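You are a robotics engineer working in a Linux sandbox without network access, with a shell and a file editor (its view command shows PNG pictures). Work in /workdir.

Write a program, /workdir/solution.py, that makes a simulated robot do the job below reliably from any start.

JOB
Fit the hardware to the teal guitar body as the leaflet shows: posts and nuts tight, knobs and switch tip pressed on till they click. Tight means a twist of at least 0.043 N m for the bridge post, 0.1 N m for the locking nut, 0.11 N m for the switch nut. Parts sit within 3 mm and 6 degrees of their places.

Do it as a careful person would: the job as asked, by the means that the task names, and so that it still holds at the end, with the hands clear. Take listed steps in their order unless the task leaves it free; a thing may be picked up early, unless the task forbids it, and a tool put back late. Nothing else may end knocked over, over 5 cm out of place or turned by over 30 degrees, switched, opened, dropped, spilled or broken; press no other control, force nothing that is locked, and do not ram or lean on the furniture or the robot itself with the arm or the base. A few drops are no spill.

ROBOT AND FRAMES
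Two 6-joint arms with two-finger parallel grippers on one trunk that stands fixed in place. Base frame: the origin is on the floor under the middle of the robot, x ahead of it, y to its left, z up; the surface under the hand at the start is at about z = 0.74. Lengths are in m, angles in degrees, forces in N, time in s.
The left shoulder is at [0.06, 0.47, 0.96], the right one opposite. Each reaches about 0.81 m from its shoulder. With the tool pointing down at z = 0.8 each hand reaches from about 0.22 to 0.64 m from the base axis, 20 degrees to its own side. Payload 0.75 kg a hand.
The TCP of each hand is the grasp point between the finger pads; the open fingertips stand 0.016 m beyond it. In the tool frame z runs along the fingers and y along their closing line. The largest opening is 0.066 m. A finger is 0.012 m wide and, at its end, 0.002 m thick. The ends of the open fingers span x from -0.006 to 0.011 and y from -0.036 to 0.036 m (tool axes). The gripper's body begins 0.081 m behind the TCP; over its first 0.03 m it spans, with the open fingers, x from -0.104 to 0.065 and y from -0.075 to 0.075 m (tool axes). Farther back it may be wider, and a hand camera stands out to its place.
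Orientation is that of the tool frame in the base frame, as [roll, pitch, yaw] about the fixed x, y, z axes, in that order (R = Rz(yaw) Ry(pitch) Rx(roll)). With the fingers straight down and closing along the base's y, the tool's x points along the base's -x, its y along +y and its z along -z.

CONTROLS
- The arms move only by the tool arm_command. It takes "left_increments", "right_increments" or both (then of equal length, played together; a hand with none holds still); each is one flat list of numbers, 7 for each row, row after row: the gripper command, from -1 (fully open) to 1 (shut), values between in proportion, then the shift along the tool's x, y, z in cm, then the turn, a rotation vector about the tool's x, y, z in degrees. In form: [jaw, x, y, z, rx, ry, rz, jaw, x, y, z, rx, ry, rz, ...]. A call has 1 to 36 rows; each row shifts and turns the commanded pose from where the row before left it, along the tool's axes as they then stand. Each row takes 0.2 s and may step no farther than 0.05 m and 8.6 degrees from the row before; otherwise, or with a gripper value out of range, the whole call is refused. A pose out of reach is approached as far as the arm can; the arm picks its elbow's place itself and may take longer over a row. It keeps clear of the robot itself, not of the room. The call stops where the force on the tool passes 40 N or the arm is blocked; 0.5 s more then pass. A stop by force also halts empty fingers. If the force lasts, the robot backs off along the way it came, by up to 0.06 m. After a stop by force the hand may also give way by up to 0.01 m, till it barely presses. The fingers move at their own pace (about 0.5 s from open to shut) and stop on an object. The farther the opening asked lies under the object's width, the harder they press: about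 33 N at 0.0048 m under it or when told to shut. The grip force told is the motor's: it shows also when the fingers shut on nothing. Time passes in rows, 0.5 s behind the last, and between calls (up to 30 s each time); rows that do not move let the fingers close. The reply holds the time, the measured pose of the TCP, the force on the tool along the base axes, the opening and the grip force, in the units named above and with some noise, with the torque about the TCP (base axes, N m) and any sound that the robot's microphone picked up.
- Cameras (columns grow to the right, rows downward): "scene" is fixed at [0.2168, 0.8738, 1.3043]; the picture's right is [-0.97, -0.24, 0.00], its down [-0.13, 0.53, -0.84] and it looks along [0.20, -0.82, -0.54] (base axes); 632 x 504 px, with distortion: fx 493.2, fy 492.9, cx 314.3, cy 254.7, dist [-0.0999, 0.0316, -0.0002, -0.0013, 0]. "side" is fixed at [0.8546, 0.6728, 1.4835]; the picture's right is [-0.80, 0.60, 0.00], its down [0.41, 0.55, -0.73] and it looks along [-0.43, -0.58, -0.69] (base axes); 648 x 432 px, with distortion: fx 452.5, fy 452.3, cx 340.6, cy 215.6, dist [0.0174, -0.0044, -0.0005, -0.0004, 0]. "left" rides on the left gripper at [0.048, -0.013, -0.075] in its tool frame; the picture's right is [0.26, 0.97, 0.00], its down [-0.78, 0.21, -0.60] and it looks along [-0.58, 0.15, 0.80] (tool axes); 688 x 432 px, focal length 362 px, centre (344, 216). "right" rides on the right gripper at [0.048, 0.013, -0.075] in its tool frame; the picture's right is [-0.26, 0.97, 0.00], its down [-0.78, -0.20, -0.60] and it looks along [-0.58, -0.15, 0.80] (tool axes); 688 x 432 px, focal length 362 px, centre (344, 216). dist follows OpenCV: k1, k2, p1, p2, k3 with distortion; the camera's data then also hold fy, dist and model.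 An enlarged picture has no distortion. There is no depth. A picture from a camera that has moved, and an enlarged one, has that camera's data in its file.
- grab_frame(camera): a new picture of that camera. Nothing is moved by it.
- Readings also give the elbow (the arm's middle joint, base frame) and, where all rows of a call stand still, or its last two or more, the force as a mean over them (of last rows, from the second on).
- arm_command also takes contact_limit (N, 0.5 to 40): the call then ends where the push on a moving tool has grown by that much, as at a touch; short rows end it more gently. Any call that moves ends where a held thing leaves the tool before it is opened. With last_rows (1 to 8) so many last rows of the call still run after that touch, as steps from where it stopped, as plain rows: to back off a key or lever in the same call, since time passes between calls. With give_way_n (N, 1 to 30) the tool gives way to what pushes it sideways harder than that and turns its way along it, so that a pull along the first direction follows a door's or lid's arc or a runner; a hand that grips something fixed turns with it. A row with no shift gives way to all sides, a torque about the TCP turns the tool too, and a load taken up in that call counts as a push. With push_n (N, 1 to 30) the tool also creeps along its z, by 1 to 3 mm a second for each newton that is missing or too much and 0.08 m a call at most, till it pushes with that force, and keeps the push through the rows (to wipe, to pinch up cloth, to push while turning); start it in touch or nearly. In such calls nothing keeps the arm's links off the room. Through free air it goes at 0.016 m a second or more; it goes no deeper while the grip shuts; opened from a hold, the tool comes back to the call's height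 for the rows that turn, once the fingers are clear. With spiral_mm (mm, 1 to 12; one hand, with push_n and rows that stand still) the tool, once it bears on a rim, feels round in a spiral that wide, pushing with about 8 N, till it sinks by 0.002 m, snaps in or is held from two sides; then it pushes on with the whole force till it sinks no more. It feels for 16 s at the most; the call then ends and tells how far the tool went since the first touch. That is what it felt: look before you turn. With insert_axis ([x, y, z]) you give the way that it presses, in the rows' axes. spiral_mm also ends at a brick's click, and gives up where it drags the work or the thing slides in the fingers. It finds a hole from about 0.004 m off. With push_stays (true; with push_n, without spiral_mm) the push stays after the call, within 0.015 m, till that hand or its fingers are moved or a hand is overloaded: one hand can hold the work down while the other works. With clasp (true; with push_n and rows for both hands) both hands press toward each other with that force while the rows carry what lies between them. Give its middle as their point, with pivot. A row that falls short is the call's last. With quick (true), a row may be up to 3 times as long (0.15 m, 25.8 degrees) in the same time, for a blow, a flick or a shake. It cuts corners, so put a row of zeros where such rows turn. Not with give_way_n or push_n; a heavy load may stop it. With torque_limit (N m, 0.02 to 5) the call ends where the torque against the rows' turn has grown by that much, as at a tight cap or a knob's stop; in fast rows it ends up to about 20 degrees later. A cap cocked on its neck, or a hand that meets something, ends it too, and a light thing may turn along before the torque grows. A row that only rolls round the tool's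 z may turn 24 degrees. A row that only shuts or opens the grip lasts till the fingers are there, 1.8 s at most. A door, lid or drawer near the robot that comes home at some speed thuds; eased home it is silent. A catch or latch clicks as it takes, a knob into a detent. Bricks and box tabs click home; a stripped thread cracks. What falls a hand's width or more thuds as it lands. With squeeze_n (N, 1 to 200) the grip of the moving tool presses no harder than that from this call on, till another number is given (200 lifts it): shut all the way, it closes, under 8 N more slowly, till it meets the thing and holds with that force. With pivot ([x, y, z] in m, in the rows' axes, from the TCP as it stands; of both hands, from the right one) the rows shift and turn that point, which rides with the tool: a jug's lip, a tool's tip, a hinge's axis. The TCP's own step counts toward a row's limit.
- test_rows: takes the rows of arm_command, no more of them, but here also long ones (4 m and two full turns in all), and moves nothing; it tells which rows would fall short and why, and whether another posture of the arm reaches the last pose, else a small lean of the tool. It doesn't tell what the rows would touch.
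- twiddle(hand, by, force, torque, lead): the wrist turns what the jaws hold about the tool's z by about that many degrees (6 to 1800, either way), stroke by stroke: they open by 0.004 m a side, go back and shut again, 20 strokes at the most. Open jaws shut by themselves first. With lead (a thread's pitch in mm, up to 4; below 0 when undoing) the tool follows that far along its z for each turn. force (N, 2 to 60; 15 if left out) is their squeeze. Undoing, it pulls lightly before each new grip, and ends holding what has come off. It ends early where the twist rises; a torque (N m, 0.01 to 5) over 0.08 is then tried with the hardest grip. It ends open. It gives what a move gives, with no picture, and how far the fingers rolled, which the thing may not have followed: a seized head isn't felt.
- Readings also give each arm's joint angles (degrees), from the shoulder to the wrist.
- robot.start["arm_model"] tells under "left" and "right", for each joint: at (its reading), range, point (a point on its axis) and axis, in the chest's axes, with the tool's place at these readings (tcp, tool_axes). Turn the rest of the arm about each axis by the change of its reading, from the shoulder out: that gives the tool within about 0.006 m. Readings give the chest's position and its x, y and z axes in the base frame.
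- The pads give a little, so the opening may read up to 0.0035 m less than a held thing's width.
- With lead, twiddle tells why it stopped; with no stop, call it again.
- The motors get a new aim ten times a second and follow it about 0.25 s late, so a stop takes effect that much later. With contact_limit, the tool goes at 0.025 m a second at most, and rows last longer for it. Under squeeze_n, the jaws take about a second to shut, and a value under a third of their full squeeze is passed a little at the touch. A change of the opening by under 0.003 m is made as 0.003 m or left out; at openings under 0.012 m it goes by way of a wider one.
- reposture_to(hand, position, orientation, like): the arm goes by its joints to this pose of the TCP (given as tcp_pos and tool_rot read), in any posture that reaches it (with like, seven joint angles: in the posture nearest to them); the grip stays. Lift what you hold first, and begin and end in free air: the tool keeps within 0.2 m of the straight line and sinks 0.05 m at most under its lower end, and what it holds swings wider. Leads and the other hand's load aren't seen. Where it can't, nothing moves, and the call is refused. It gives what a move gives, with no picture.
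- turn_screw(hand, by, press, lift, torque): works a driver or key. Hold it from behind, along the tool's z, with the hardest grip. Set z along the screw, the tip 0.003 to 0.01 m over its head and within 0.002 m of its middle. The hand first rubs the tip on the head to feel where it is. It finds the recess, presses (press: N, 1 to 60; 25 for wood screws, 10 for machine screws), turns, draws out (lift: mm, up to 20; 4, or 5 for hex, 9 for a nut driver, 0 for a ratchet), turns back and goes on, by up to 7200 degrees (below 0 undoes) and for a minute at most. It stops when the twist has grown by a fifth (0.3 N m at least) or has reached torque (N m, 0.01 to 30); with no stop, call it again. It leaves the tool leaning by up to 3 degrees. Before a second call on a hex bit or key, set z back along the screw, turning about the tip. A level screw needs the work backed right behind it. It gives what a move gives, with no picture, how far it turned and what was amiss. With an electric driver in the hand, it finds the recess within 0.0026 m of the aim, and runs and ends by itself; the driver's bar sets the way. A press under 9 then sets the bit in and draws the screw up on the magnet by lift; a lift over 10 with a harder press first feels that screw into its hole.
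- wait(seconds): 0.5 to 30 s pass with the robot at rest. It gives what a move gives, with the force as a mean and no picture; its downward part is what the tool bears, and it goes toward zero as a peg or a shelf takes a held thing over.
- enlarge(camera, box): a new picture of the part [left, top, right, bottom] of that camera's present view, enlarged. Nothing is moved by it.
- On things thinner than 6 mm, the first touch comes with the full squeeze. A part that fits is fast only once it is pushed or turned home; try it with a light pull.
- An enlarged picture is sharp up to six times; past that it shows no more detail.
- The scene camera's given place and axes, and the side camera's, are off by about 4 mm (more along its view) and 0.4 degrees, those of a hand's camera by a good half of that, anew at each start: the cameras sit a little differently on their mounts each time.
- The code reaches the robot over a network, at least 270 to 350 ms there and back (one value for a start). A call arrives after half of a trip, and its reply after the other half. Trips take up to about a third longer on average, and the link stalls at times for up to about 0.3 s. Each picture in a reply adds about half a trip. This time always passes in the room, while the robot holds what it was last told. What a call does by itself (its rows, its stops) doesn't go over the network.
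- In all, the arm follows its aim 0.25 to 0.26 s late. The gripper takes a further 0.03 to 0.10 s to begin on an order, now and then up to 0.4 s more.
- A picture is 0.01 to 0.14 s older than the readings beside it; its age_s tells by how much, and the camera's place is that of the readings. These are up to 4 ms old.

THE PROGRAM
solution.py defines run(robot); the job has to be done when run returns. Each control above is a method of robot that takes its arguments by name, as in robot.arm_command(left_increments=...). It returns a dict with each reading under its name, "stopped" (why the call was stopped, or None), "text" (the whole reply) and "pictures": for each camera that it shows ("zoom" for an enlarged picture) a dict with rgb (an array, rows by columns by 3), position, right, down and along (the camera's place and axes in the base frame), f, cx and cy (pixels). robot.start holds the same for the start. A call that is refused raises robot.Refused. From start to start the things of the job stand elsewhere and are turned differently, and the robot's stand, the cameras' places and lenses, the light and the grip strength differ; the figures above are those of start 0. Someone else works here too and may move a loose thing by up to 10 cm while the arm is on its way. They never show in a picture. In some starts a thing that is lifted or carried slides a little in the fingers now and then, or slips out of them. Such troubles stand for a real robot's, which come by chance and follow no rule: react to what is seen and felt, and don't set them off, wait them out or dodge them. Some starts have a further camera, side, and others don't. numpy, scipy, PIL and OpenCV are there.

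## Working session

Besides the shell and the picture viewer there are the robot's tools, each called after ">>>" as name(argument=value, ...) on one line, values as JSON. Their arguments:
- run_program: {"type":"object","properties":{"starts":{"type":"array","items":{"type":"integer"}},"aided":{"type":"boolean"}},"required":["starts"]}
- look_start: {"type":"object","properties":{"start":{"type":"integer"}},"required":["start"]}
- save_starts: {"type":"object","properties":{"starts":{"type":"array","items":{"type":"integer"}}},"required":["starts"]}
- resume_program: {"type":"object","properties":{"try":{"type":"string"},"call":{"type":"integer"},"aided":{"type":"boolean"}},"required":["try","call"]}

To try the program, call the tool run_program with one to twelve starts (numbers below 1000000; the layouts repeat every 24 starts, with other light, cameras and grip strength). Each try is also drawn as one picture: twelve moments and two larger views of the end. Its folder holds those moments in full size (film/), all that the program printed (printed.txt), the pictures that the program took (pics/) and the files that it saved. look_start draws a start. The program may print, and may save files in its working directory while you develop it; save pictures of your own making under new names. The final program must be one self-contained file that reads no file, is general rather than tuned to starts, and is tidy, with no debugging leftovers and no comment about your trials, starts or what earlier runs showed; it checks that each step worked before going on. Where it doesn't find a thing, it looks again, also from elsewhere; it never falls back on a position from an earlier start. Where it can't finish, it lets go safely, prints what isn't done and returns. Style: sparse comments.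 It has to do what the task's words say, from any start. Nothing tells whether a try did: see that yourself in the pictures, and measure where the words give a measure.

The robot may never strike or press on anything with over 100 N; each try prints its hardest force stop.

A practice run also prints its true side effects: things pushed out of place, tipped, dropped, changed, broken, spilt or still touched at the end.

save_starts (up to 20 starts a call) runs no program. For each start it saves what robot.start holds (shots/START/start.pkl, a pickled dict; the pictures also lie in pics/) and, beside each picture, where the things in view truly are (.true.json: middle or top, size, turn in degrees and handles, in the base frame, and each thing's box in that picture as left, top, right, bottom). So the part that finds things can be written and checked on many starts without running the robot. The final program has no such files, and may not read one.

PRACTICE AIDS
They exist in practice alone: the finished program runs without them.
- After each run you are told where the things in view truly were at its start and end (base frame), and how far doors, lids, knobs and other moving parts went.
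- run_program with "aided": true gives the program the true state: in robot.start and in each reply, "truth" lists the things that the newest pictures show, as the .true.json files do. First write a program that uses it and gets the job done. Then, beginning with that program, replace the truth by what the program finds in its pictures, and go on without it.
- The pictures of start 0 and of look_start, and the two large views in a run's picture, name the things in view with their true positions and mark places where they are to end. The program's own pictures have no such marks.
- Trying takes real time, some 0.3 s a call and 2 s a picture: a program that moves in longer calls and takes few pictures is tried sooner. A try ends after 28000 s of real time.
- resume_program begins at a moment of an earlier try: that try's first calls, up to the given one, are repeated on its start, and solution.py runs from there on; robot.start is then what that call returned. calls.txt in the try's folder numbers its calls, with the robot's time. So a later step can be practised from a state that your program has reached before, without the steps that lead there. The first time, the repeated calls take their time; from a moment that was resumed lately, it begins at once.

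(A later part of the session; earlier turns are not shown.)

```bash
cd /workdir && cat src/p7_find.py src/p8_plan.py
```

```text
# ---------------------------------------------------------------- finding the parts

def unexplained(world, chart, on_body):
    """Cells of the bench, or of the body, where nothing is known to lie."""
    outline = world.body @ (BODY_OUTLINE * MM)
    free = chart.inside(outline, -4 * MM) if on_body else ~chart.inside(outline, 0.004)
    for part in world.parts:
        if part.pose is not None:
            free &= ~chart.inside(footprint(part.kind.shape, part.pose), 4 * MM)
    free[:chart.index((world.front - 0.015, 0))[0]] = False
    return free


def find_flat(world, kind, pictures, z):
    """The best match for a flat part that lies at height z."""
    shape = kind.shape
    chart = Chart(z + shape.curves[0][0][2] * MM, 2 * MM, (0.2, -0.8), (0.88, 0.6)).gather(pictures)
    chart.tensor *= unexplained(world, chart, z > world.table + 0.03)[..., None]
    found = [(None, 0.)]
    for pose in chart.seek(Drawn(shape.curves[0]), z, 8, kind.turns):
        views = best_views(pictures, pose.p, 5)
        for shift in (0, -4 * MM, 4 * MM):
            ways = level_freedom(0.004, 0.0004, 3)
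            found.append(fit(views, shape, pose + pose.R[:, 0] * shift, ways, (2, 1.4, 1, 0.7, 0.5), 1.5 * MM)[:2])
        if max(match for _, match in found) > 0.5:
            break
    return max(found, key=lambda f: f[1])


def specks(world, pictures, on_body):
    """Places where something small may lie, the clearest first."""
    chart = Chart(world.body.p[2] + 6 * MM if on_body else world.mat.p[2] + 2 * MM, 1.5 * MM).gather(pictures)
    a, b, c = cv2.split(cv2.GaussianBlur(chart.tensor, (0, 0), 3.3))
    tall = cv2.dilate(cv2.morphologyEx(np.uint8(world.hull > world.table + 0.03), cv2.MORPH_OPEN, disc(5)), disc(3))
    free = unexplained(world, chart, on_body)
    if not on_body:
        free &= (cv2.resize(tall, chart.shape[::-1]) == 0) & ~chart.inside(world.body @ (BODY_OUTLINE * MM), 0.018)
    known = [pose @ (np.array(at) * MM) for pose, things in ((world.mat, MAT_SOLIDS), (world.body, FIXTURES)) for _, at in things]
    found = [chart.point(at) for at in peaks((a + c) / 2 - np.hypot((a - c) / 2, b), 6, 0.1) if free[at]]
    found = [X for X in found if min(norm((X - there)[:2]) for there in known) > 5 * MM]
    return [np.r_[X[:2], world.support(X) + 6 * MM] for X in found]


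def lying(shape, tilt, yaw):
    """The pose of a turned shape with its middle over the origin and its lowest point on the origin's level."""
    R = about(2, rad(yaw)) @ about(1, rad(tilt))
    middle = R @ UP * shape.height / 2
    return Pose((-middle[0], -middle[1], -(shape.corners @ R[2]).min()), R)


def any_way(shift, angle):
    return freedom(*[('shift', way, shift) for way in np.eye(3)], *[('turn', way, angle) for way in np.eye(3)])


def guesses(world, kind, pictures, X, reach):
    """The best poses near X for a small part, by the edges that it would explain, the best first."""
    shape, low = kind.shape, min(world.support(X + 0.022 * heading(a)) for a in range(0, 360, 30))
    high = max(world.support(X + 0.012 * heading(a)) for a in range(0, 360, 30))
    uneven = 0 < high - low < 0.015
    levels = np.linspace(low, high, 6) if uneven else np.unique([low, world.support(X), high])
    steps = np.arange(-reach, reach, 0.6 * MM)
    grid = np.stack(np.meshgrid(X[0] + steps, X[1] + steps, levels), -1).reshape(-1, 3)
    views = []
    for picture in pictures:
        small = picture.shrunk(0.6 * MM / picture.grain(X))
        shifts = np.round(small.project(grid) - small.project(X)).astype(int)
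        r = min(abs(shifts).max(), 48)
        views.append((small, r, tuple(np.clip(shifts + r, 0, 2 * r).T[::-1])))
    found = []
    for tilt in sorted({*kind.rests, *(range(0, 181, 15) if uneven else ())}):
        for yaw in np.linspace(0, 360, 1 + int(22 * np.sin(rad(tilt))), endpoint=False):
            pose, total = lying(shape, tilt, yaw), 0
            for small, r, cells in views:
                _, uv, n = outline_in(small, shape, pose + X, 1.5 * MM)
                total = total + scores(small, uv, n, r)[cells] - 0.25 * len(uv)
            found.append((total.max(), pose + grid[total.argmax()]))
    return sorted(found, key=lambda f: -f[0])


def identify(world, kinds, pictures, X, reach=0.015):
    """For each kind its best pose near X, with the length of the edges that this explains and their match."""
    found = []
    for kind in kinds:
        for _, pose in guesses(world, kind, pictures, X, reach)[:3]:
            middle = pose @ (UP * kind.shape.height / 2)
            pose, match, _ = fit(pictures, kind.shape, pose, any_way(2 * MM, 10), (0.9, 0.6, 0.4, 0.3), MM, middle)
            length = np.mean([p.sees(outline_in(p, kind.shape, pose, MM)[0]).sum() for p in pictures])
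            found.append(((match - 0.4) * length, match, kind, pose))
    return sorted(found, key=lambda f: -f[0])


def missing(world, kind=None):
    held = [arm.held for arm in world.bot.arms]
    return [p for p in world.parts if p.pose is None and p not in held and kind in (None, p.kind)]


def examine(world, spots):
    """Takes a close look at these places and assigns the small parts that show there."""
    kinds = list(dict.fromkeys(part.kind for part in missing(world) if part.kind.round))
    found = [f for X, pictures in zip(spots, close_ups(world, spots, 0.027)) if pictures for f in identify(world, kinds, pictures, X)]
    for length, _, kind, pose in sorted(found, key=lambda f: -f[0]):
        middle = pose @ (UP * kind.shape.height / 2)
        if length > 4 and missing(world, kind) and not taken(world, middle, 0.):
            part = min(missing(world, kind), key=lambda part: 1 if part.last is None else norm(part.last - middle))
            part.pose = pose + UP * max(world.table - (pose @ kind.shape.corners)[:, 2].min(), 0)
            world.clear_away(kind.shape, pose)
    world.build(world.body, world.mat)


def taken(world, X, margin):
    return any(norm(part.middle() - X) < part.kind.shape.radius + margin for part in world.parts if part.pose is not None and part.kind.round)


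def hunt(world, pictures, near=None):
    """Seeks all missing parts in wide pictures."""
    for part in missing(world):
        for z in () if part.kind.round else np.array([14 * MM] * (part.kind is GUARDS) + [0, BODY_DEPTH]) + world.table:
            pose, match = find_flat(world, part.kind, pictures, z)
            if match > 0.4:
                part.pose = pose
                world.clear_away(part.kind.shape, pose)
                break
    world.build(world.body, world.mat)
    small = lambda: sum(part.kind.round for part in missing(world))
    spots = specks(world, pictures, False) + specks(world, pictures, True) if small() else []
    if near is None:
        spots.sort(key=lambda X: not -0.13 < (world.mat.inv @ X)[1] < 0.2 or X[2] > world.table + 0.03)
    else:
        spots = [X for X in spots if norm(X - near) < 0.2]
        spots.sort(key=lambda X: norm(X - near) > 0.12)
    for _ in range(5):
        spots, batch = [X for X in spots if not taken(world, X, 8 * MM)], []
        for X in spots:
            if len(batch) < small() + 2 and all(norm(X - other) > 0.02 for other in batch):
                batch.append(X)
        if not batch or not small():
            break
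        examine(world, batch)
        spots = [X for X in spots if min(norm(X - other) for other in batch) > 0.008]


def search(world, part):
    """Finds a lost part: where it was last seen, round there, then all over the bench."""
    bot = world.bot
    if part.last is not None:
        X = np.r_[part.last[:2], world.support(part.last) + 6 * MM]
        if part.kind.round:
            examine(world, [X])
        if part.pose is None:
            arm, around = bot.nearer(X), [X + 0.08 * heading(a) for a in range(0, 360, 60)] + [X]
            hunt(world, [arm.look() for _ in visit(arm, around, 0.02, 4, (0.22, 0.3), world.obstacles(), stops=8)], X)
    if part.pose is None:
        for arm in bot.arms:
            travel(arm, PARK, world.obstacles())
        hunt(world, sweep(bot.left) + sweep(bot.right))
    require(part.pose is not None, 'the %s is nowhere to be seen' % part.kind.name)


def take_bearings(world, prior):
    """Calibrates both arms finely on close-ups of the fixtures."""
    marks = [(0, shape, at) for shape, at in FIXTURES] + [(1, shape, at) for shape, at in MAT_MARKS]
    poses, pictures, sightings = (world.body, world.mat), [], []
    targets = [poses[thing] @ (np.array(at) * MM + UP * 5 * MM) for thing, _, at in marks]
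    halves = [0.045 if shape is CAVITY else 0.024 for _, shape, _ in marks]
    for arm in world.bot.arms:
        for chosen in visit(arm, targets, halves, 3, (0.12, 0.19), world.obstacles(), 3, 10):
            for k in chosen:
                (thing, shape, at), picture = marks[k], arm.look(targets[k], halves[k])
                seen = sighting(picture, shape, at, poses[thing])
                if seen:
                    picture.rgb, picture.levels = None, {}
                    pictures.append(picture)
                    sightings.append((thing, *seen))
    require(len(sightings) > 20, 'the fixtures of the body do not show')
    poses, miss = calibrate_finely(world.bot.arms, pictures, sightings, poses, prior)
    require(miss < MM, 'the cameras do not agree')
    world.build(*poses)


def survey(bot):
    for arm in bot.arms:
        arm.relax()
        arm.move([PARK])
    pictures = sweep(bot.left) + sweep(bot.right)
    prior, top = calibrate_roughly(bot.arms, pictures), BENCH + BODY_DEPTH
    things = [(shape, Chart(z, cell).gather(pictures).seek(shape, z, 1)[0]) for shape, z, cell in ((BODY, top, 4 * MM), (MAT, BENCH + MAT_DEPTH, 3 * MM))]
    world = World(bot, *calibrate_on(bot.arms, pictures, things, top, prior, (5, 4, 3, 2, 1.5, 1, 0.7, 0.5)), pictures)
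    take_bearings(world, prior)
    counts = {GUARDS: 1, RINGS: 2, PICKUPS: 2, TAILPIECES: 1, BRIDGES: 1, POSTS: 2, SPACERS: 2, NUTS: 2, KNOBS: 4, TIPS: 1}
    world.parts = [Part(kind) for kind, count in counts.items() for _ in range(count)]
    world.parts += [Part(kind, world.mat @ Pose(np.array(at) * MM)) for kind, (_, at) in zip((WASHERS, SWITCH_NUTS), MAT_MARKS[2:])]
    hunt(world, [picture.arm.place_picture(picture) for picture in pictures])
    return world


# ---------------------------------------------------------------- parts and grips

SPIN = 15
PITCH = MM
LEANS = np.arange(-180, 180, 7.5)


def pad_margin(X):
    """How far points in the tool's frame lie inside the outline of the finger pads."""
    depth = PAD[2] - X[..., 2]
    return np.minimum(depth, np.minimum(X[..., 0] + 1.8 * MM + 0.355 * depth, 8.3 * MM + 0.19 * depth - X[..., 0]))


class Kind:
    """A kind of part, with the ways to hold it across its width by a band of its height, both in mm."""

    def __init__(self, name, shape, width, band, squeeze, rests=(0,), turns=2, reversible=False, along=(0,), askew=((0, 0),)):
        self.name, self.shape, self.width, self.squeeze, self.rests, self.turns = name, shape, width * MM, squeeze, rests, turns
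        self.round = isinstance(shape, Turned)
        self.spins = Pose(R=about(2, -rad(np.arange(0, 360, SPIN if self.round else 360 / turns))))
        self.sides = [Pose()] + [Pose(UP * shape.height, about(1, np.pi))] * reversible
        leans, low, high = LEANS if self.round else LEANS[abs(LEANS) < 50], *np.array(band) * MM
        ways = itertools.product((0, 180) if turns == 1 else (0,), leans, along, askew, (0.5, 3.3, 6) if self.round else (3.3,),
                                 (-2, -0.5, 0.8, 2, 3.2, 4.6, 6.5))
        yaw, lean, x, skew, roll, across, depth = np.array([np.hstack(way) for way in ways], float).T
        R = hand_axes(yaw + skew, lean, roll)
        hands = Pose(np.c_[x * MM, 0 * x, 0 * x + (low + high) / 2] - apply(R, np.c_[across * MM, 0 * x, PAD[2] - depth * MM]), R)
        patch = np.array([(u, 0, z) for z in np.linspace(low, high, 7) for u in ((0,) if self.round else np.arange(-8, 9, 2) * MM)])
        inside = pad_margin(hands.inv[:, None] @ (patch + np.c_[x * MM, 0 * x, 0 * x][:, None]))
        margin = inside.max(1) - abs(np.sin(rad(roll))) * self.width / 2
        cover = np.clip(inside / MM, 0, 1).mean(1) * min((high - low) / (6 * MM), 1.5)
        cost = np.clip(1 - margin / (4 * MM), 0, 1) + 0.4 * np.clip(1 - cover, 0, 1) + abs(across - 3.3) / 25
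        cost += abs(x) / 60 + abs(skew) / 25 + abs(roll) / 12 + depth / 100
        good = margin > 1.4 * MM
        self.hands, self.costs = hands[good], cost[good]


POSTS = Kind('bridge post', POST, 15.8, (8, 12), 30, (52, 90, 125))
SPACERS = Kind('spacer', SPACER, 14, (0, 8), 25, (0, 90), reversible=True)
NUTS = Kind('locking nut', NUT, 15.8, (0, 8.8), 30, (0, 90, 180))
KNOBS = Kind('knob', KNOB, 24.8, (0, 10.4), 30, (0, 90, 180))
TIPS = Kind('switch tip', TIP, 9.2, (0, 12.7), 30, (0, 90, 180))
WASHERS = Kind('switch washer', WASHER, 34, (0, 1.8), 12, reversible=True)
SWITCH_NUTS = Kind('switch nut', SWITCH_NUT, 18.8, (0, 6), 30, (0, 90), reversible=True)
TAILPIECES = Kind('tailpiece', TAILPIECE, 18, (0, 11), 30, along=(-24, -12, 0, 12, 24))
BRIDGES = Kind('bridge', BRIDGE, 13.7, (0, 9), 30, along=(-20, -10, 0, 10, 20))
PICKUPS = Kind('pickup', PICKUP, 38, (14, 25), 30, along=(-12, 0, 12))
RINGS = Kind('pickup ring', RING, 46, (0, 8), 15, along=(-24, -12, 0, 12, 24))
GUARDS = Kind('finger guard', GUARD, 43, (0, 3), 15, turns=1, along=(-12, 0, 12, 24))


class Part:
    def __init__(self, kind, pose=None):
        self.kind, self.pose, self.grip, self.last, self.fitted, self.moved = kind, pose, None, None, False, 0

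    def middle(self, pose=None):
        return (pose or self.pose) @ (UP * self.kind.shape.height / 2)

    def lose(self):
        self.last, self.pose = self.middle(), None


class Place:
    """Where a part goes; entry is the height above that at which it meets its guide, and marks are (shape, pose) to aim by."""

    def __init__(self, pose, entry=0., marks=(), finish=None, start=0., twist=0., cost=0.):
        self.pose, self.entry, self.marks, self.cost = pose, entry * MM, marks, cost
        self.finish, self.start, self.twist = finish, start * MM, twist


def squared(kind, pose):
    """The same pose of a round part, spun so that its y axis is level."""
    if not kind.round:
        return pose
    return Pose(pose.p, about(2, rad(bearing(pose.axis))) @ about(1, rad(angle_between(pose.axis, UP))))


def stances(kind, pose):
    """All poses in which a part looks the same, in the order of a clockwise turn."""
    found = [squared(kind, pose @ side) @ kind.spins for side in kind.sides]
    return Pose(np.vstack([f[:].p for f in found]), np.vstack([f.R for f in found]))


def fingertip_gap(obstacles, heights, tools, opening):
    return obstacles.gap(heights, tools, np.vstack(both_fingers(FINGERTIP, opening)))


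def rate(arm, obstacles, kind, pose, hands):
    """For each stance of a part and each way to hold it, the joint angles and a cost that is endless where it can't be done."""
    tools = stances(kind, pose)[:, None] @ hands
    q, lean, slant = arm.solve(tools), angle_between(tools.axis, -UP), deg(np.arcsin(np.clip(abs(tools.R[..., 2, 1]), 0, 1)))
    room, cost = arm.room(q), np.full(lean.shape, np.inf)
    able = (room > 3) & (q[..., 2] > rad(32)) & (lean < 54) & (slant < 32) & (abs(q[..., 3]) < rad(100))
    for i in np.array_split(np.argwhere(able), 1 + able.sum() // 500) if able.any() else ():
        i, opening = tuple(i.T), kind.width + 5 * MM
        tips = np.minimum(*[fingertip_gap(obstacles, obstacles.close, tools[i], gap) for gap in (kind.width, opening)])
        if tips.max() <= -0.3 * MM:
            continue
        i, tips = tuple(k[tips > -0.3 * MM] for k in i), tips[tips > -0.3 * MM]
        hand = obstacles.gap(obstacles.wide, tools[i], np.vstack([HAND, *both_fingers(FINGER[8:], opening)]))
        snug = fingertip_gap(obstacles, obstacles.near, tools[i], opening + 2 * MM) < 0.5 * MM
        cost[i] = np.where(hand > 3 * MM, 0.4 * snug + np.clip(1 - tips / (2 * MM), 0, 2) ** 2 + 0.5 * np.clip(1 - hand / 0.012, 0, 1), np.inf)
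    strain = np.clip(1.25 - room / 12, 0, 1) + np.clip(1 - (deg(q[..., 2]) - 32) / 25, 0, 1) + np.clip(1 - deg(q[..., 4]) / 35, 0, 1)
    return cost + 0.5 * strain + 0.4 * (lean / 50) ** 2 + slant / 60 + 0.03 * q[..., 5] ** 2, q


def arcs(cost, q):
    """How many degrees a held round part can be turned clockwise from each stance."""
    cost, q = cost.reshape(-1, 360 // SPIN, cost.shape[-1]), q.reshape(-1, 360 // SPIN, *q.shape[1:])
    link = np.isfinite(cost + np.roll(cost, -1, 1)) & (abs(q - np.roll(q, -1, 1)).max(-1) < rad(35))
    return SPIN * np.cumprod([np.roll(link, -k, 1) for k in range(20)], 0).sum(0).reshape(-1, cost.shape[-1])


def rate_place(arm, obstacles, kind, place, hands):
    """Like rate, with the cost of what has to be done at the place."""
    cost, q = rate(arm, obstacles, kind, place.pose + UP * (place.start if place.finish == 'screw' else 0.6 * MM), hands)
    lean = angle_between((stances(kind, place.pose)[:, None] @ hands).axis, -UP)
    if place.finish == 'screw':
        arc = arcs(cost, q)
        cost = np.where(arc >= 75, 0.3 * cost + 100 / np.maximum(arc, 1), np.inf)
    return cost + (lean / (33 if place.finish else 60)) ** 2 * (place.entry > 0) + place.cost, q


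def free_spots(world, obstacles, shape, pose, spare):
    """Points of the bench and the body with flat room for a shape in this attitude."""
    chart = Chart(0, 4 * MM)
    outline = np.round(footprint(shape, Pose(R=pose.R) + pose.p * (1, 1, 0))[:, ::-1] / chart.cell).astype(np.int32) + 25
    room = cv2.dilate(cv2.fillConvexPoly(np.zeros((51, 51), np.uint8), outline, 1), disc(spare / chart.cell))
    high, low = cv2.dilate(obstacles.near[::4, ::4], room), cv2.erode(world.floor[::4, ::4], room)
    cells = np.argwhere((high - low < MM) & (low > world.table - MM))
    return np.c_[chart.point(cells)[:, :2], low[tuple(cells.T)]]


def stagings(world, obstacles, part, X, tilts, rng):
    """Places where a part can be set down to be taken anew: within easy reach near X, and between the arms."""
    kind, places = part.kind, []
    for tilt in tilts:
        ways = [(yaw, 0.024) for yaw in range(0, 360, 45)] if tilt else [(0, spare) for spare in (0.016, 0.01, 0.004)]
        for yaw, spare in ways if kind.round else [(yaw, 0.008) for yaw in np.arange(0, 360 / kind.turns, 22.5)]:
            pose = lying(kind.shape, tilt, yaw) if kind.round else Pose(R=about(2, rad(yaw)))
            spots = free_spots(world, obstacles, kind.shape, pose, spare)
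            far = np.array([norm((spots - arm.shoulder)[:, :2], axis=1) for arm in world.bot.arms])
            luck = 0.03 * norm(spots[:, :2] - rng.uniform((0.3, -0.3), (0.6, 0.3)), axis=1) / 0.1
            for badness in (abs(far.min(0) - 0.43) + 0.5 * norm(spots - X, axis=1), far.max(0)) if len(spots) else ():
                places.append(Place(pose + spots[(badness + luck).argmin()], cost=0.3 * bool(tilt) + 0.001 / spare))
    return places


def plan(world, part, seat, holder, rng, daring=0.):
    """The next move on the cheapest way to the seat: an arm, the part's stance, the hand's pose on it, and a place."""
    kind, obstacles, arms = part.kind, world.obstacles(part), world.bot.arms
    hands, costs, here = kind.hands, kind.costs + daring * rng.random(len(kind.costs)), holder.tool() @ part.grip if holder else part.pose
    if holder:
        hands, costs = Pose(np.vstack([part.grip.inv.p, hands.p]), np.vstack([part.grip.inv.R[None], hands.R])), np.r_[9, costs]
        first = np.where(np.outer([arm is holder for arm in arms], np.arange(len(costs)) == 0), 0, np.inf)
    else:
        takes = np.array([rate(arm, obstacles, kind, here, hands)[0] for arm in arms])
        first = takes.min(1) + costs
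    if np.isinf(first).all():
        return None
    sockets = [Place(pose + UP * 2 * MM, 8, [(SOCKET, pose)]) for pose in (world.mat @ Pose(np.array(at) * MM) for at in SOCKETS)
               if kind is POSTS and all(p is part or p.pose is None or norm((p.middle() - pose.p)[:2]) > 0.02 for p in world.parts)]
    places, puts = [], []
    for hops, tilts in enumerate((None, [t for t in kind.rests if t < 60], [t for t in kind.rests if t == 90])):
        more = stagings(world, obstacles, part, here.p, tilts, rng) + sockets * (hops == 1) if hops else [seat]
        places += more
        puts += [[rate_place(arm, obstacles, kind, place, hands)[0].min(0) for arm in arms] for place in more]
        values = np.r_[0, np.full(len(places) - 1, np.inf)]
        for _ in range(3):
            onward = (np.array(puts) + values[:, None, None]).min(0)
            values[1:] = 1 + (np.array(puts)[1:] + costs + onward).min((1, 2), initial=np.inf)
        totals = np.array(puts) + values[:, None, None] + first
        if totals.min() < 2.2 + 2.3 * hops:
            break
    if np.isinf(totals.min()):
        return None
    k, a, g = np.unravel_index(totals.argmin(), totals.shape)
    return arms[a], None if holder else stances(kind, here)[takes[a, :, g].argmin()], hands[g], places[k], totals.min()
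```

```bash
cd /workdir && cat src/p9_skills.py src/pA_job.py dev/x3.py
```

```text
# ---------------------------------------------------------------- handling

def descent(tool):
    """Straight down, but along the fingers' faces."""
    return unit(tool.R[:, 1] * tool.R[2, 1] - UP)


def clearance(kind, pose, tool):
    """How far the hand has to back off to have its fingertips above a part."""
    lowest = min((tool @ corners)[:, 2].min() for corners in both_fingers(blade(0), kind.width))
    return max((pose @ kind.shape.corners)[:, 2].max() - lowest, 0) + 2 * MM


def roomy_opening(obstacles, kind, tools):
    """The widest opening that the fingers have room for in all these poses, with a margin."""
    snug = min(fingertip_gap(obstacles, obstacles.close, tools, kind.width).min() - 0.3 * MM, 0.5 * MM)
    for gap in (7 * MM, 5.5 * MM, 4 * MM):
        if fingertip_gap(obstacles, obstacles.near, tools, kind.width + 2 * gap).min() > snug:
            return min(kind.width + 2 * gap, WIDE)
    return kind.width + 5.5 * MM


def home(arm, point, goal, way, gate, tolerance):
    """Brings a point of the tool along way to goal, having it on line by the time that it is gate short of it."""
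    for step in range(16):
        miss = goal - arm.tool() @ point
        left, aside = miss @ way, miss - way * (miss @ way)
        slack = max(1, step / 5)
        lined_up = norm(aside) < tolerance * slack or left < gate - 2.5 * MM
        if left < 0.7 * MM * slack and lined_up:
            return
        ahead = min(left, left / 2 + 2 * MM, 7 * MM) if lined_up else min(left - gate, (left - gate) / 2 + 1.5 * MM, 7 * MM)
        arm.nudge(point, aside + way * ahead, way, give=1.5 * MM / slack ** 2)
        if arm.strain() @ way > 2.5 * MM and (goal - arm.tool() @ point) @ way < 2 * MM:
            return
        require(arm.strain() @ way < 5 * MM, 'something is in the way')
    raise Trouble('the hand did not get there')


def set_yaw(arm, pose, tolerance):
    line(arm, pose)
    for _ in range(3):
        if abs(rotvec(pose.R @ arm.tool().R.T)[2]) > rad(tolerance):
            line(arm, pose)


def spot(arm, part, reach=0.008):
    """Looks for a part where it should lie; gives its pose and the match."""
    shape, middle = part.kind.shape, part.middle()
    picture = arm.look(middle, shape.radius + 0.012)
    pose = slide(picture, shape, part.pose, reach, max(0.45 * MM, shape.radius / 70))[1]
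    return fit([picture], shape, pose, level_freedom(4 * MM, 0.3 * MM, 6), (1, 0.7, 0.5, 0.3, 0.2), pivot=part.middle(pose))[:2]


def holding(arm, kind):
    return -5 * MM < arm.opening - kind.width < 3 * MM


def centred(kind, grip):
    """A part's pose in the tool's frame once the fingers have squared it up between them."""
    middle = grip @ (UP * kind.shape.height / 2)
    if kind.turns > 1:
        facing = unit(np.array([0, 1, 0]) - grip.axis * grip.axis[1]) if kind.round else grip.R[:, 1] * np.sign(grip.R[1, 1])
        grip = grip.turned(turn(np.cross(facing, (0, 1, 0))), middle) + (0, -middle[1], 0)
    return grip


def check_load(arm):
    """Measures how the part sits between the fingers."""
    part = arm.held
    kind, shape = part.kind, part.kind.shape
    require(holding(arm, kind), 'the %s is not in the hand' % kind.name)
    picture = arm.look(part.middle(arm.tool() @ part.grip), shape.radius + 0.008, at_load=True)
    (x, y, z), pivot, loose = picture.tool.R.T, picture.tool @ (PAD - UP * 3 * MM), 1 if kind.turns > 1 else 5
    ways = freedom(('shift', x, 2 * MM), ('shift', y, 0.3 * MM * loose), ('shift', z, 1.5 * MM),
                   ('turn', x, 0.8 * loose), ('turn', y, 4), ('turn', z, 0.4 * loose))
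    expected, found = picture.tool @ centred(kind, part.grip), []
    for swings in ((0,), (0, -12, 12, -25, 25, -45, 45)):
        for swing in swings:
            pose = expected.turned(turn(y * rad(swing)), pivot)
            if len(swings) > 1:
                moved = slide(picture, shape, pose, 0.008)[1].p - pose.p
                ray = unit(pose.p - picture.pose.p)
                pose = pose + (moved - y * (moved @ y) - ray * (moved @ ray))
            pose, match, _ = fit([picture], shape, pose, ways, (1, 0.7, 0.5, 0.3, 0.2), pivot=pivot)
            found.append((match - abs(swing) / 400 - 0.03 * (len(swings) > 1), pose))
        if found[0][0] > 0.55:
            break
    match, pose = max(found, key=lambda f: f[0])
    part.grip = picture.tool.inv @ (pose if match > 0.35 else expected)
    return match


def pick(world, arm, part, stance, hand):
    kind, part.pose = part.kind, stance
    goal = stance @ hand
    way, gate = descent(goal), clearance(kind, stance, goal)
    travel(arm, arm.solve(goal + way * -(gate + 0.02)), world.obstacles(), roomy_opening(world.obstacles(part), kind, goal[None]))
    pose, match = spot(arm, part)
    if match < 0.42 or norm(part.middle(pose) - part.middle()) > 5 * MM:
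        part.lose()
        raise Trouble('the %s is not where it was' % kind.name)
    part.pose, goal = pose, pose @ hand
    set_yaw(arm, goal + way * -(gate + 6 * MM), 3)
    home(arm, PAD, goal @ PAD, way, gate, 1.2 * MM)
    arm.grip(0., squeeze_n=kind.squeeze)
    arm.held, part.grip = part, centred(kind, arm.tool().inv @ pose)
    part.lose()
    require(holding(arm, kind), 'the fingers missed the %s' % kind.name)
    line(arm, arm.tool() + UP * 0.03, 0)
    check_load(arm)


def let_go(arm, obstacles):
    part, tool = arm.held, arm.tool()
    arm.grip(roomy_opening(obstacles, part.kind, tool[None]))
    arm.held, part.pose = None, tool @ part.grip


def back_off(arm, part):
    tool = arm.tool()
    line(arm, tool + descent(tool) * -(clearance(part.kind, part.pose, tool) + 0.018), 0, 4 * MM)


def aim_by(world, arm, place, goal):
    """Goes to where the place's marks show past the load; gives by how much they stand off where they were thought to be."""
    obstacles = world.obstacles()
    X = np.vstack([(pose @ shape.edges(UP, 2 * MM)[0])[::2] for shape, pose in place.marks] or [place.pose.p])
    steps = np.arange(-60, 61, 10) * MM
    shifts = np.array(list(itertools.product(steps, steps, place.entry + np.array([12, 22, 35, 55]) * MM)))
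    shifts = shifts[arm.room(arm.solve(goal + shifts)) > 2]
    poses = Pose(goal.p + shifts, np.tile(goal.R, (len(shifts), 1, 1)))
    shown = in_view(arm, poses, X, 2 * MM).mean(1) * bool(place.marks)
    cramped = np.clip(0.008 - obstacles.hand_gap(poses, arm.opening, arm.load()), 0, 1)
    require(len(shifts), 'the place is out of reach')
    travel(arm, arm.solve(poses[(norm(shifts, axis=1) + 20 * cramped - 0.15 * np.minimum(shown, 0.9)).argmin()]), obstacles)
    offsets = []
    for shape, pose in place.marks:
        points = pose @ shape.edges(UP, MM)[0]
        picture = arm.look(points.mean(0), norm(points - points.mean(0), axis=1).max() + 0.008)
        found, match, shown = fit([picture], shape, slide(picture, shape, pose, 4 * MM)[1], level_freedom(3 * MM, 0.2 * MM))
        if match > 0.45 and shown > 0.4:
            offsets.append((found.p - pose.p) * (1, 1, 0))
    return np.mean(offsets, 0) if offsets else np.zeros(3)


def sink(arm, point, goal, push):
    """Lowers a point of the tool toward goal till the arm bears down by push; returns how far above goal it stays."""
    for step in range(20):
        miss = goal - arm.tool() @ point
        bearing_down = -arm.strain()[2]
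        if miss[2] > -0.4 * MM or bearing_down > push:
            break
        down = min(-miss[2] + 0.3 * MM, 2.5 * MM if step < 2 or bearing_down > MM else 5 * MM)
        arm.nudge(point, miss * (1, 1, 0) * (bearing_down < MM) - UP * down, -UP, 0)
    return (arm.tool() @ point - goal)[2]


def put(world, arm, place, rng):
    """Sets the held part on its place, or on its guide as far as it slides; the fingers stay shut."""
    part, kind = arm.held, arm.held.kind
    cost = rate_place(arm, world.obstacles(), kind, place, part.grip.inv[None])[0][:, 0]
    require(np.isfinite(cost.min()), 'the %s cannot be set down as it is held' % kind.name)
    stance = stances(kind, place.pose)[cost.argmin()]
    for attempt in range(5):
        offset = aim_by(world, arm, place, stance @ part.grip.inv)
        check_load(arm)
        goal = (stance + offset + heading(rng.uniform(0, 360)) * min(attempt, 3) * 0.3 * MM) @ part.grip.inv
        point = goal.inv @ (place.pose.p + (goal @ part.grip).p - stance.p)
        set_yaw(arm, goal + UP * (place.entry + 9 * MM), 3 if kind.round or not place.entry else 0.6)
        home(arm, point, goal @ point + UP * (place.entry + 1.5 * MM), -UP, 0, 0.55 * MM if place.entry else 2 * MM)
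        if not place.entry:
            sink(arm, point, goal @ point - UP * MM, MM)
            return offset
        left = sink(arm, point, goal @ point + UP * (place.start - 1.5 * MM * bool(place.finish)), 3 * MM)
        if left < 2.5 * MM + 1.5 * MM * (place.finish == 'press'):
            return offset
        arm.relax()
        line(arm, goal + UP * (place.entry + 0.012), 0, 4 * MM)
    raise Trouble('the %s does not go onto its place' % kind.name)


def press(arm):
    """Pushes the held part down till it clicks; returns whether it did."""
    clicked = False
    while not clicked and -arm.strain()[2] < 0.022 and arm.force[2] < 32:
        reply = arm.play([arm.inverse(arm.forward(arm.aim) + UP * -2.5 * MM)] * 2)
        clicked = 'heard' in reply['text']
        if reply['stopped']:
            break
    arm.relax()
    return clicked


def revolve(arm, tool, axis, angles, rise=0., **options):
    """Swings the hand through the pose tool turned clockwise by each angle round the upright through the point axis."""
    return arm.move(arm.solve(tool.turned(about(2, -rad(angles)), axis) + np.outer(rise - PITCH * angles / 360, UP)), **options)


def best_stroke(world, part, seat, arms, hands, costs):
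    """The arm, the hand's pose relative to the part's place and the angle for the longest sound stroke."""
    obstacles, found = world.obstacles(part), []
    for arm in arms:
        cost, q = rate(arm, obstacles, part.kind, seat.pose, hands)
        cost, arc = cost[:360 // SPIN], arcs(cost, q)[:360 // SPIN]
        lean = angle_between(hands.axis, -UP)
        badness = np.where(arc > 0, 250 / np.maximum(arc, 1) + costs + 0.3 * cost + (lean / 40) ** 2, np.inf)
        spin, g = np.unravel_index(badness.argmin(), badness.shape)
        found.append((badness[spin, g], arm, (squared(part.kind, seat.pose) @ part.kind.spins[spin] @ hands[g]) + -seat.pose.p, arc[spin, g]))
    badness, *stroke = min(found, key=lambda f: f[0])
    require(np.isfinite(badness), 'the %s cannot be turned' % part.kind.name)
    return stroke


def height_of(arm, part, axis):
    """How high a part stands on its thread above the point axis."""
    shape = part.kind.shape
    picture, found = arm.look(part.middle(), shape.radius + 0.008), []
    for rise in np.arange(-1, 8, 1.) * MM:
        pose, match, _ = fit([picture], shape, Pose(axis + UP * rise), level_freedom(0.3 * MM, MM), (0.5, 0.3, 0.2))
        found.append((match - norm((pose.p - axis)[:2]) / 0.01, pose))
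    match, pose = max(found, key=lambda f: f[0])
    return pose.p[2] - axis[2], match


def start_thread(world, arm, seat, axis):
    """Turns the held part under a push; returns whether the thread then holds it against a pull."""
    part = arm.held
    qs = arm.solve(arm.tool().turned(about(2, -rad(np.arange(5, 300, 5))), axis))
    gaps = fingertip_gap(world.obstacles(), world.obstacles().close, arm.tool(qs), part.kind.width)
    arc = 5 * np.cumprod((arm.room(qs) > 1) & (gaps > -MM)).sum()
    require(not revolve(arm, arm.tool(), axis, np.arange(0, arc + 1, 7.5), -2.5 * MM)['stopped'], 'the hand was stopped')
    before = arm.tool().p[2]
    arm.move([arm.solve(arm.tool() + UP * 3.5 * MM)] * 2)
    caught = arm.tool().p[2] - before < 1.8 * MM
    arm.relax()
    return caught


# ---------------------------------------------------------------- the job

def seats(world):
    """Each kind with its place on the body, in the order of the leaflet."""
    def at(place, z=0., yaw=0.):
        return world.body @ Pose((np.array(place) + (0, 0, z)) * MM, about(2, rad(yaw)))

    def fitted(kind):
        return [part.pose for part in world.parts if part.kind is kind and part.fitted]

    for place in BUSHINGS:
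        yield POSTS, Place(at(place, -5), 8, [(BUSHING, at(place))], 'screw', 6.5, 0.043)
    for place in STUDS:
        yield SPACERS, Place(at(place), 25, [(STUD, at(place))])
    yield TAILPIECES, Place(at(np.mean(STUDS, 0), 8), 17, [(Above(STUD, 9), at(place)) for place in STUDS])
    for place in STUDS:
        yield NUTS, Place(at(place, 19), 6, [(Above(STUD, 20), at(place))], 'screw', 5, 0.1)
    yield BRIDGES, Place(at(np.mean(BUSHINGS, 0), 7), 10, [(Above(POST, 10), at(place, -5)) for place in BUSHINGS])
    for place in CAVITIES:
        yield PICKUPS, Place(at(place, -11), 11, [(CAVITY, at(place))])
    for pose in fitted(PICKUPS):
        yield RINGS, Place(pose + UP * 11 * MM, 15, [(PICKUP, pose)])
    yield GUARDS, Place(at(np.mean(GUARD_PINS, 0), 8, -90), 7.2, [(GUARD_PIN, at(place)) for place in GUARD_PINS])
    for place in SWITCHES:
        yield WASHERS, Place(at(place), 7, [(SWITCH, at(place))])
        yield SWITCH_NUTS, Place(at(place, 1.8), 5, [(Above(SWITCH, 3), at(place))], 'screw', 2.7, 0.11)
    for place in POTS:
        yield KNOBS, Place(at(place, 3), 10, [(POT, at(place))], 'press', 3)
    for place in SWITCHES:
        yield TIPS, Place(at(place, 13), 8, [(Above(SWITCH, 9), at(place))], 'press', 3)


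def sits(part, pose):
    """Whether a part lies in this pose."""
    poses = stances(part.kind, pose)
    turns = deg(norm(rotvec(poses.R @ part.pose.R.T), axis=1))
    tilts = angle_between(poses.axis, part.pose.axis) if part.kind.round else turns
    return ((tilts < 4) & (norm(poses.p - part.pose.p, axis=1) < 2 * MM)).any()


def set_down(world, arm, place, rng):
    """Puts the held part on a place, presses it home or starts it on its thread, lets go and looks at it."""
    part = arm.held
    pose = place.pose + put(world, arm, place, rng)
    if place.finish == 'screw' and not start_thread(world, arm, place, pose.p):
        line(arm, arm.tool() + UP * 0.015, 0, 4 * MM)
        raise Trouble('the thread of the %s did not catch' % part.kind.name)
    part.fitted = place.finish == 'press' and press(arm)
    let_go(arm, world.obstacles())
    if place.finish == 'screw':
        part.pose = pose + UP * (part.pose.p[2] - pose.p[2])
        return screw(world, arm, part, Place(pose, twist=place.twist))
    back_off(arm, part)
    poses = stances(part.kind, pose)
    part.pose = poses[norm(rotvec(poses.R @ part.pose.R.T), axis=1).argmin()]
    found, match = spot(arm, part, 0.005)
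    part.pose = found
    if match < 0.42:
        part.fitted = False
        part.lose()


def fit_part(world, kind, seat, rng):
    """Brings a part of this kind to its seat, by as many moves as it takes."""
    failures = 0
    while failures < 8:
        try:
            holder = next((arm for arm in world.bot.arms if arm.held), None)
            parts = [holder.held] if holder else [part for part in world.parts if part.kind is kind and not part.fitted]
            parts.sort(key=lambda part: (part.moved == 0, part.pose is None))
            move = None
            for part in parts:
                if part.pose is None and not holder:
                    search(world, part)
                if not holder and not seat.finish and sits(part, seat.pose):
                    part.fitted = True
                    return
                move = plan(world, part, seat, holder, rng, 0.15 * failures)
                if move:
                    break
            require(move, 'no way to take the %s to its place' % kind.name)
            arm, stance, hand, place, _ = move
            part.moved += 1
            if not holder:
                pick(world, arm, part, stance, hand)
            set_down(world, arm, place, rng)
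            if part.fitted:
                return
            require(part.moved < 12, 'the %s does not get to its place' % kind.name)
        except Trouble as trouble:
            failures += 1
            print('%s; trying again' % trouble)
            recover(world)
    raise Trouble('the %s is not fitted' % kind.name)


def recover(world):
    """Takes stock of the hands and lifts them clear."""
    for arm in world.bot.arms:
        if abs(arm.q - PARK).max() > 0.1:
            arm.relax()
            if arm.held and not holding(arm, arm.held.kind):
                arm.held.last, arm.held = arm.tool() @ PAD, None
            if not arm.held:
                arm.grip(min(arm.opening + 8 * MM, WIDE))
            arm.move(arm.solve(arm.tool() + np.outer(np.arange(1, 9), UP * 4 * MM)).clip(arm.LOW, arm.HIGH))

def fingerprint(start):
    return tuple(np.round(start['pictures']['scene']['position'], 3).tolist())
def shape_name(s):
    if isinstance(s, Above): return (shape_name(s.shape), s.z / MM)
    return next((k for k, v in globals().items() if v is s), None)
TAG = ['']
def brief(r):
    if isinstance(r, Pose): return 'P%s tilt %.1f yaw %.1f' % (np.round(r.p / MM, 1), angle_between(r.axis, UP), bearing(r.R[:, 0]))
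    if isinstance(r, Place): return 'Place(%s)' % brief(r.pose)
    if isinstance(r, Arm): return r.side
    if isinstance(r, (tuple, list)): return '(' + ', '.join(brief(x) for x in r) + ')'
    if isinstance(r, np.ndarray) and r.ndim: return str(np.round(r / MM, 2))
    if isinstance(r, (float, np.floating)): return '%.4g' % r
    return str(r)
def trace(name, extra=None):
    f = globals()[name]
    def g(*a, **k):
        TAG.append(name); t = NOW[0]
        try:
            r = f(*a, **k)
            say('  ' * (len(TAG) - 2) + name, '%.0fs' % (NOW[0] - t), '' if r is None else brief(r), extra(*a) if extra else '')
            return r
        except Trouble as e:
            say('  ' * (len(TAG) - 2) + name, 'TROUBLE', e); raise
        finally: TAG.pop()
    globals()[name] = g
def instrument():
    look, fit0, nudge = Arm.look, fit, Arm.nudge
    def look2(self, *a, **k):
        p = look(self, *a, **k); p.idx = len(SHOTS); keep(TAG[-1], p, fits=[]); return p
    Arm.look = look2
    def fit2(pictures, shape, *a, **k):
        r = fit0(pictures, shape, *a, **k)
        if len(pictures) == 1 and hasattr(pictures[0], 'idx'):
            SHOTS[pictures[0].idx]['fits'].append((shape_name(shape), r[0].p, r[0].R, r[1], r[2], a[0].p, a[0].R))
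        return r
    globals()['fit'] = fit2
    def nudge2(self, point, shift, *a, **k):
        p = self.tool() @ point; r = nudge(self, point, shift, *a, **k)
        say('          nudge', shift / MM, 'got', (self.tool() @ point - p) / MM, 'strain', self.strain() / MM, 'F', self.force); return r
    Arm.nudge = nudge2
    hand = lambda arm: 'q%s open %.1f sq %.0f' % (np.round(deg(arm.q)), arm.opening / MM, arm.squeeze)
    trace('spot', lambda arm, part, *a: 's%d was %s' % (len(SHOTS) - 1, brief(part.pose)))
    trace('check_load', lambda arm: 's%d grip %s axis %s %s' % (len(SHOTS) - 1, (arm.held.grip.p - PAD) / MM, arm.held.grip.axis, hand(arm)))
    trace('aim_by', lambda *a: 's%d' % (len(SHOTS) - 1))
    trace('home', lambda arm, point, goal, *a: 'miss %s' % ((goal - arm.tool() @ point) / MM))
    trace('set_yaw', lambda arm, pose, *a: 'miss %s turn %s' % ((pose.p - arm.tool().p) / MM, deg(rotvec(pose.R @ arm.tool().R.T))))
    trace('height_of', lambda *a: 's%d' % (len(SHOTS) - 1))
    trace('travel', lambda arm, *a: arm.side + ' ' + hand(arm))
    trace('plan', lambda w, part, *a: part.kind.name)
    for n in 'sink put press start_thread pick set_down fit_part recover search examine best_stroke screw let_go'.split(): trace(n)
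def screw(world, arm, part, seat):
    kind, axis = part.kind, seat.pose.p
    height = part.pose.p[2] - axis[2]
    back_off(arm, part)
    arm, hand, arc = best_stroke(world, part, seat, world.bot.arms, kind.hands, kind.costs)
    obstacles, angles = world.obstacles(part), np.arange(7.5, arc + 1, 7.5)
    goal = hand + (axis + UP * height)
    opening = roomy_opening(obstacles, kind, goal.turned(about(2, -rad(angles)), axis) + UP * (4 * MM - height))
    way, gate = descent(goal), clearance(kind, part.pose, goal)
    travel(arm, arm.solve(goal + way * -(gate + 0.015)), world.obstacles(), opening)
    total, stops, tests = 0, 0, [15, 22, 33, 33]
    for stroke in range(40):
        seen, match = height_of(arm, part, axis)
        if match > 0.4: height = np.clip(seen, max(height - 1.5 * MM, -1 * MM), height + MM) if stroke else seen
        part.pose = seat.pose + UP * height
        goal = hand + (axis + UP * height)
        home(arm, PAD, goal @ PAD, way, gate, 1.5 * MM)
        tool, testing = arm.tool(), stops >= 2 or total > 360 * 9
        if testing:
            sq = tests.pop(0)
            arm.grip(0., squeeze_n=sq)
            for a in range(0, min(arc, 105), 15):
                revolve(arm, tool, axis, np.array([a + 7.5, a + 15]), PITCH * a / 360)
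                say('      test', sq, a + 15, 'lag', deg(arm.aim - arm.q), 'tq %.3f %.3f' % (arm.torque @ arm.tool().axis, arm.torque[2]), arm.force, 'open %.1f sq %.0f' % (arm.opening / MM, arm.squeeze))
        else:
            arm.grip(0., squeeze_n=15)
            say('      gripped', (arm.tool() @ PAD - tool @ PAD) / MM, 'open %.1f sq %.0f' % (arm.opening / MM, arm.squeeze))
            r = revolve(arm, tool, axis, angles, torque_limit=0.05)
            stops = stops + 1 if r['stopped'] else 0
        done = -deg(rotvec(arm.tool().R @ tool.R.T)[2]); done += 360 * (done < -20); total += done
        say('      stroke', stroke, 'h %.2f done %.0f total %.0f' % (height / MM, done, total), 'lag', deg(arm.aim - arm.q), 'tq %.3f' % (arm.torque @ arm.tool().axis), arm.force, 'at', (arm.tool() @ PAD - axis) / MM)
        arm.grip(opening)
        if not tests: break
        back = np.r_[done, np.arange(done, 0, -7.5), 0]
        revolve(arm, goal, axis, back, 4 * MM)
    part.fitted = True
    back_off(arm, part)
def park(world):
    for arm in world.bot.arms: travel(arm, PARK, world.obstacles())
def main(robot):
    bot = Bot(robot); key = fingerprint(robot.start); n, tasks = TASKS[key]
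    if n in STATES:
        world = load_state(bot, base64.b64decode(STATES[n]))
        if 'resume' in tasks:
            for arm, jaw, aim, bias in zip(bot.arms, *[world.saved[k] for k in ('jaw', 'aim', 'bias')]): arm.jaw, arm.aim, arm.bias = jaw, aim, bias
        else:
            for arm in bot.arms: arm.relax(); arm.move([PARK])
    else:
        world = survey(bot); open('state.bin', 'wb').write(save_state(world))
        for p in world.parts: say(p.kind.name, None if p.pose is None else (p.middle() / MM, round(angle_between(p.pose.axis, UP))))
    instrument(); rng = np.random.default_rng(0); t0 = NOW[0]
    call0 = Bot.call
    def limited(self, name, **kw):
        if NOW[0] > LIMIT: raise TimeoutError
        return call0(self, name, **kw)
    Bot.call = limited
    for kind, seat in seats(world):
        name = [k for k, v in globals().items() if v is kind][0]
        if tasks.count(name):
            tasks.remove(name); say('=====', name)
            try: fit_part(world, kind, seat, rng)
            except Trouble as e: say('GAVE UP', e); break
            open('state_%d.bin' % NOW[1], 'wb').write(save_state(world)); dump()
    park(world)
```

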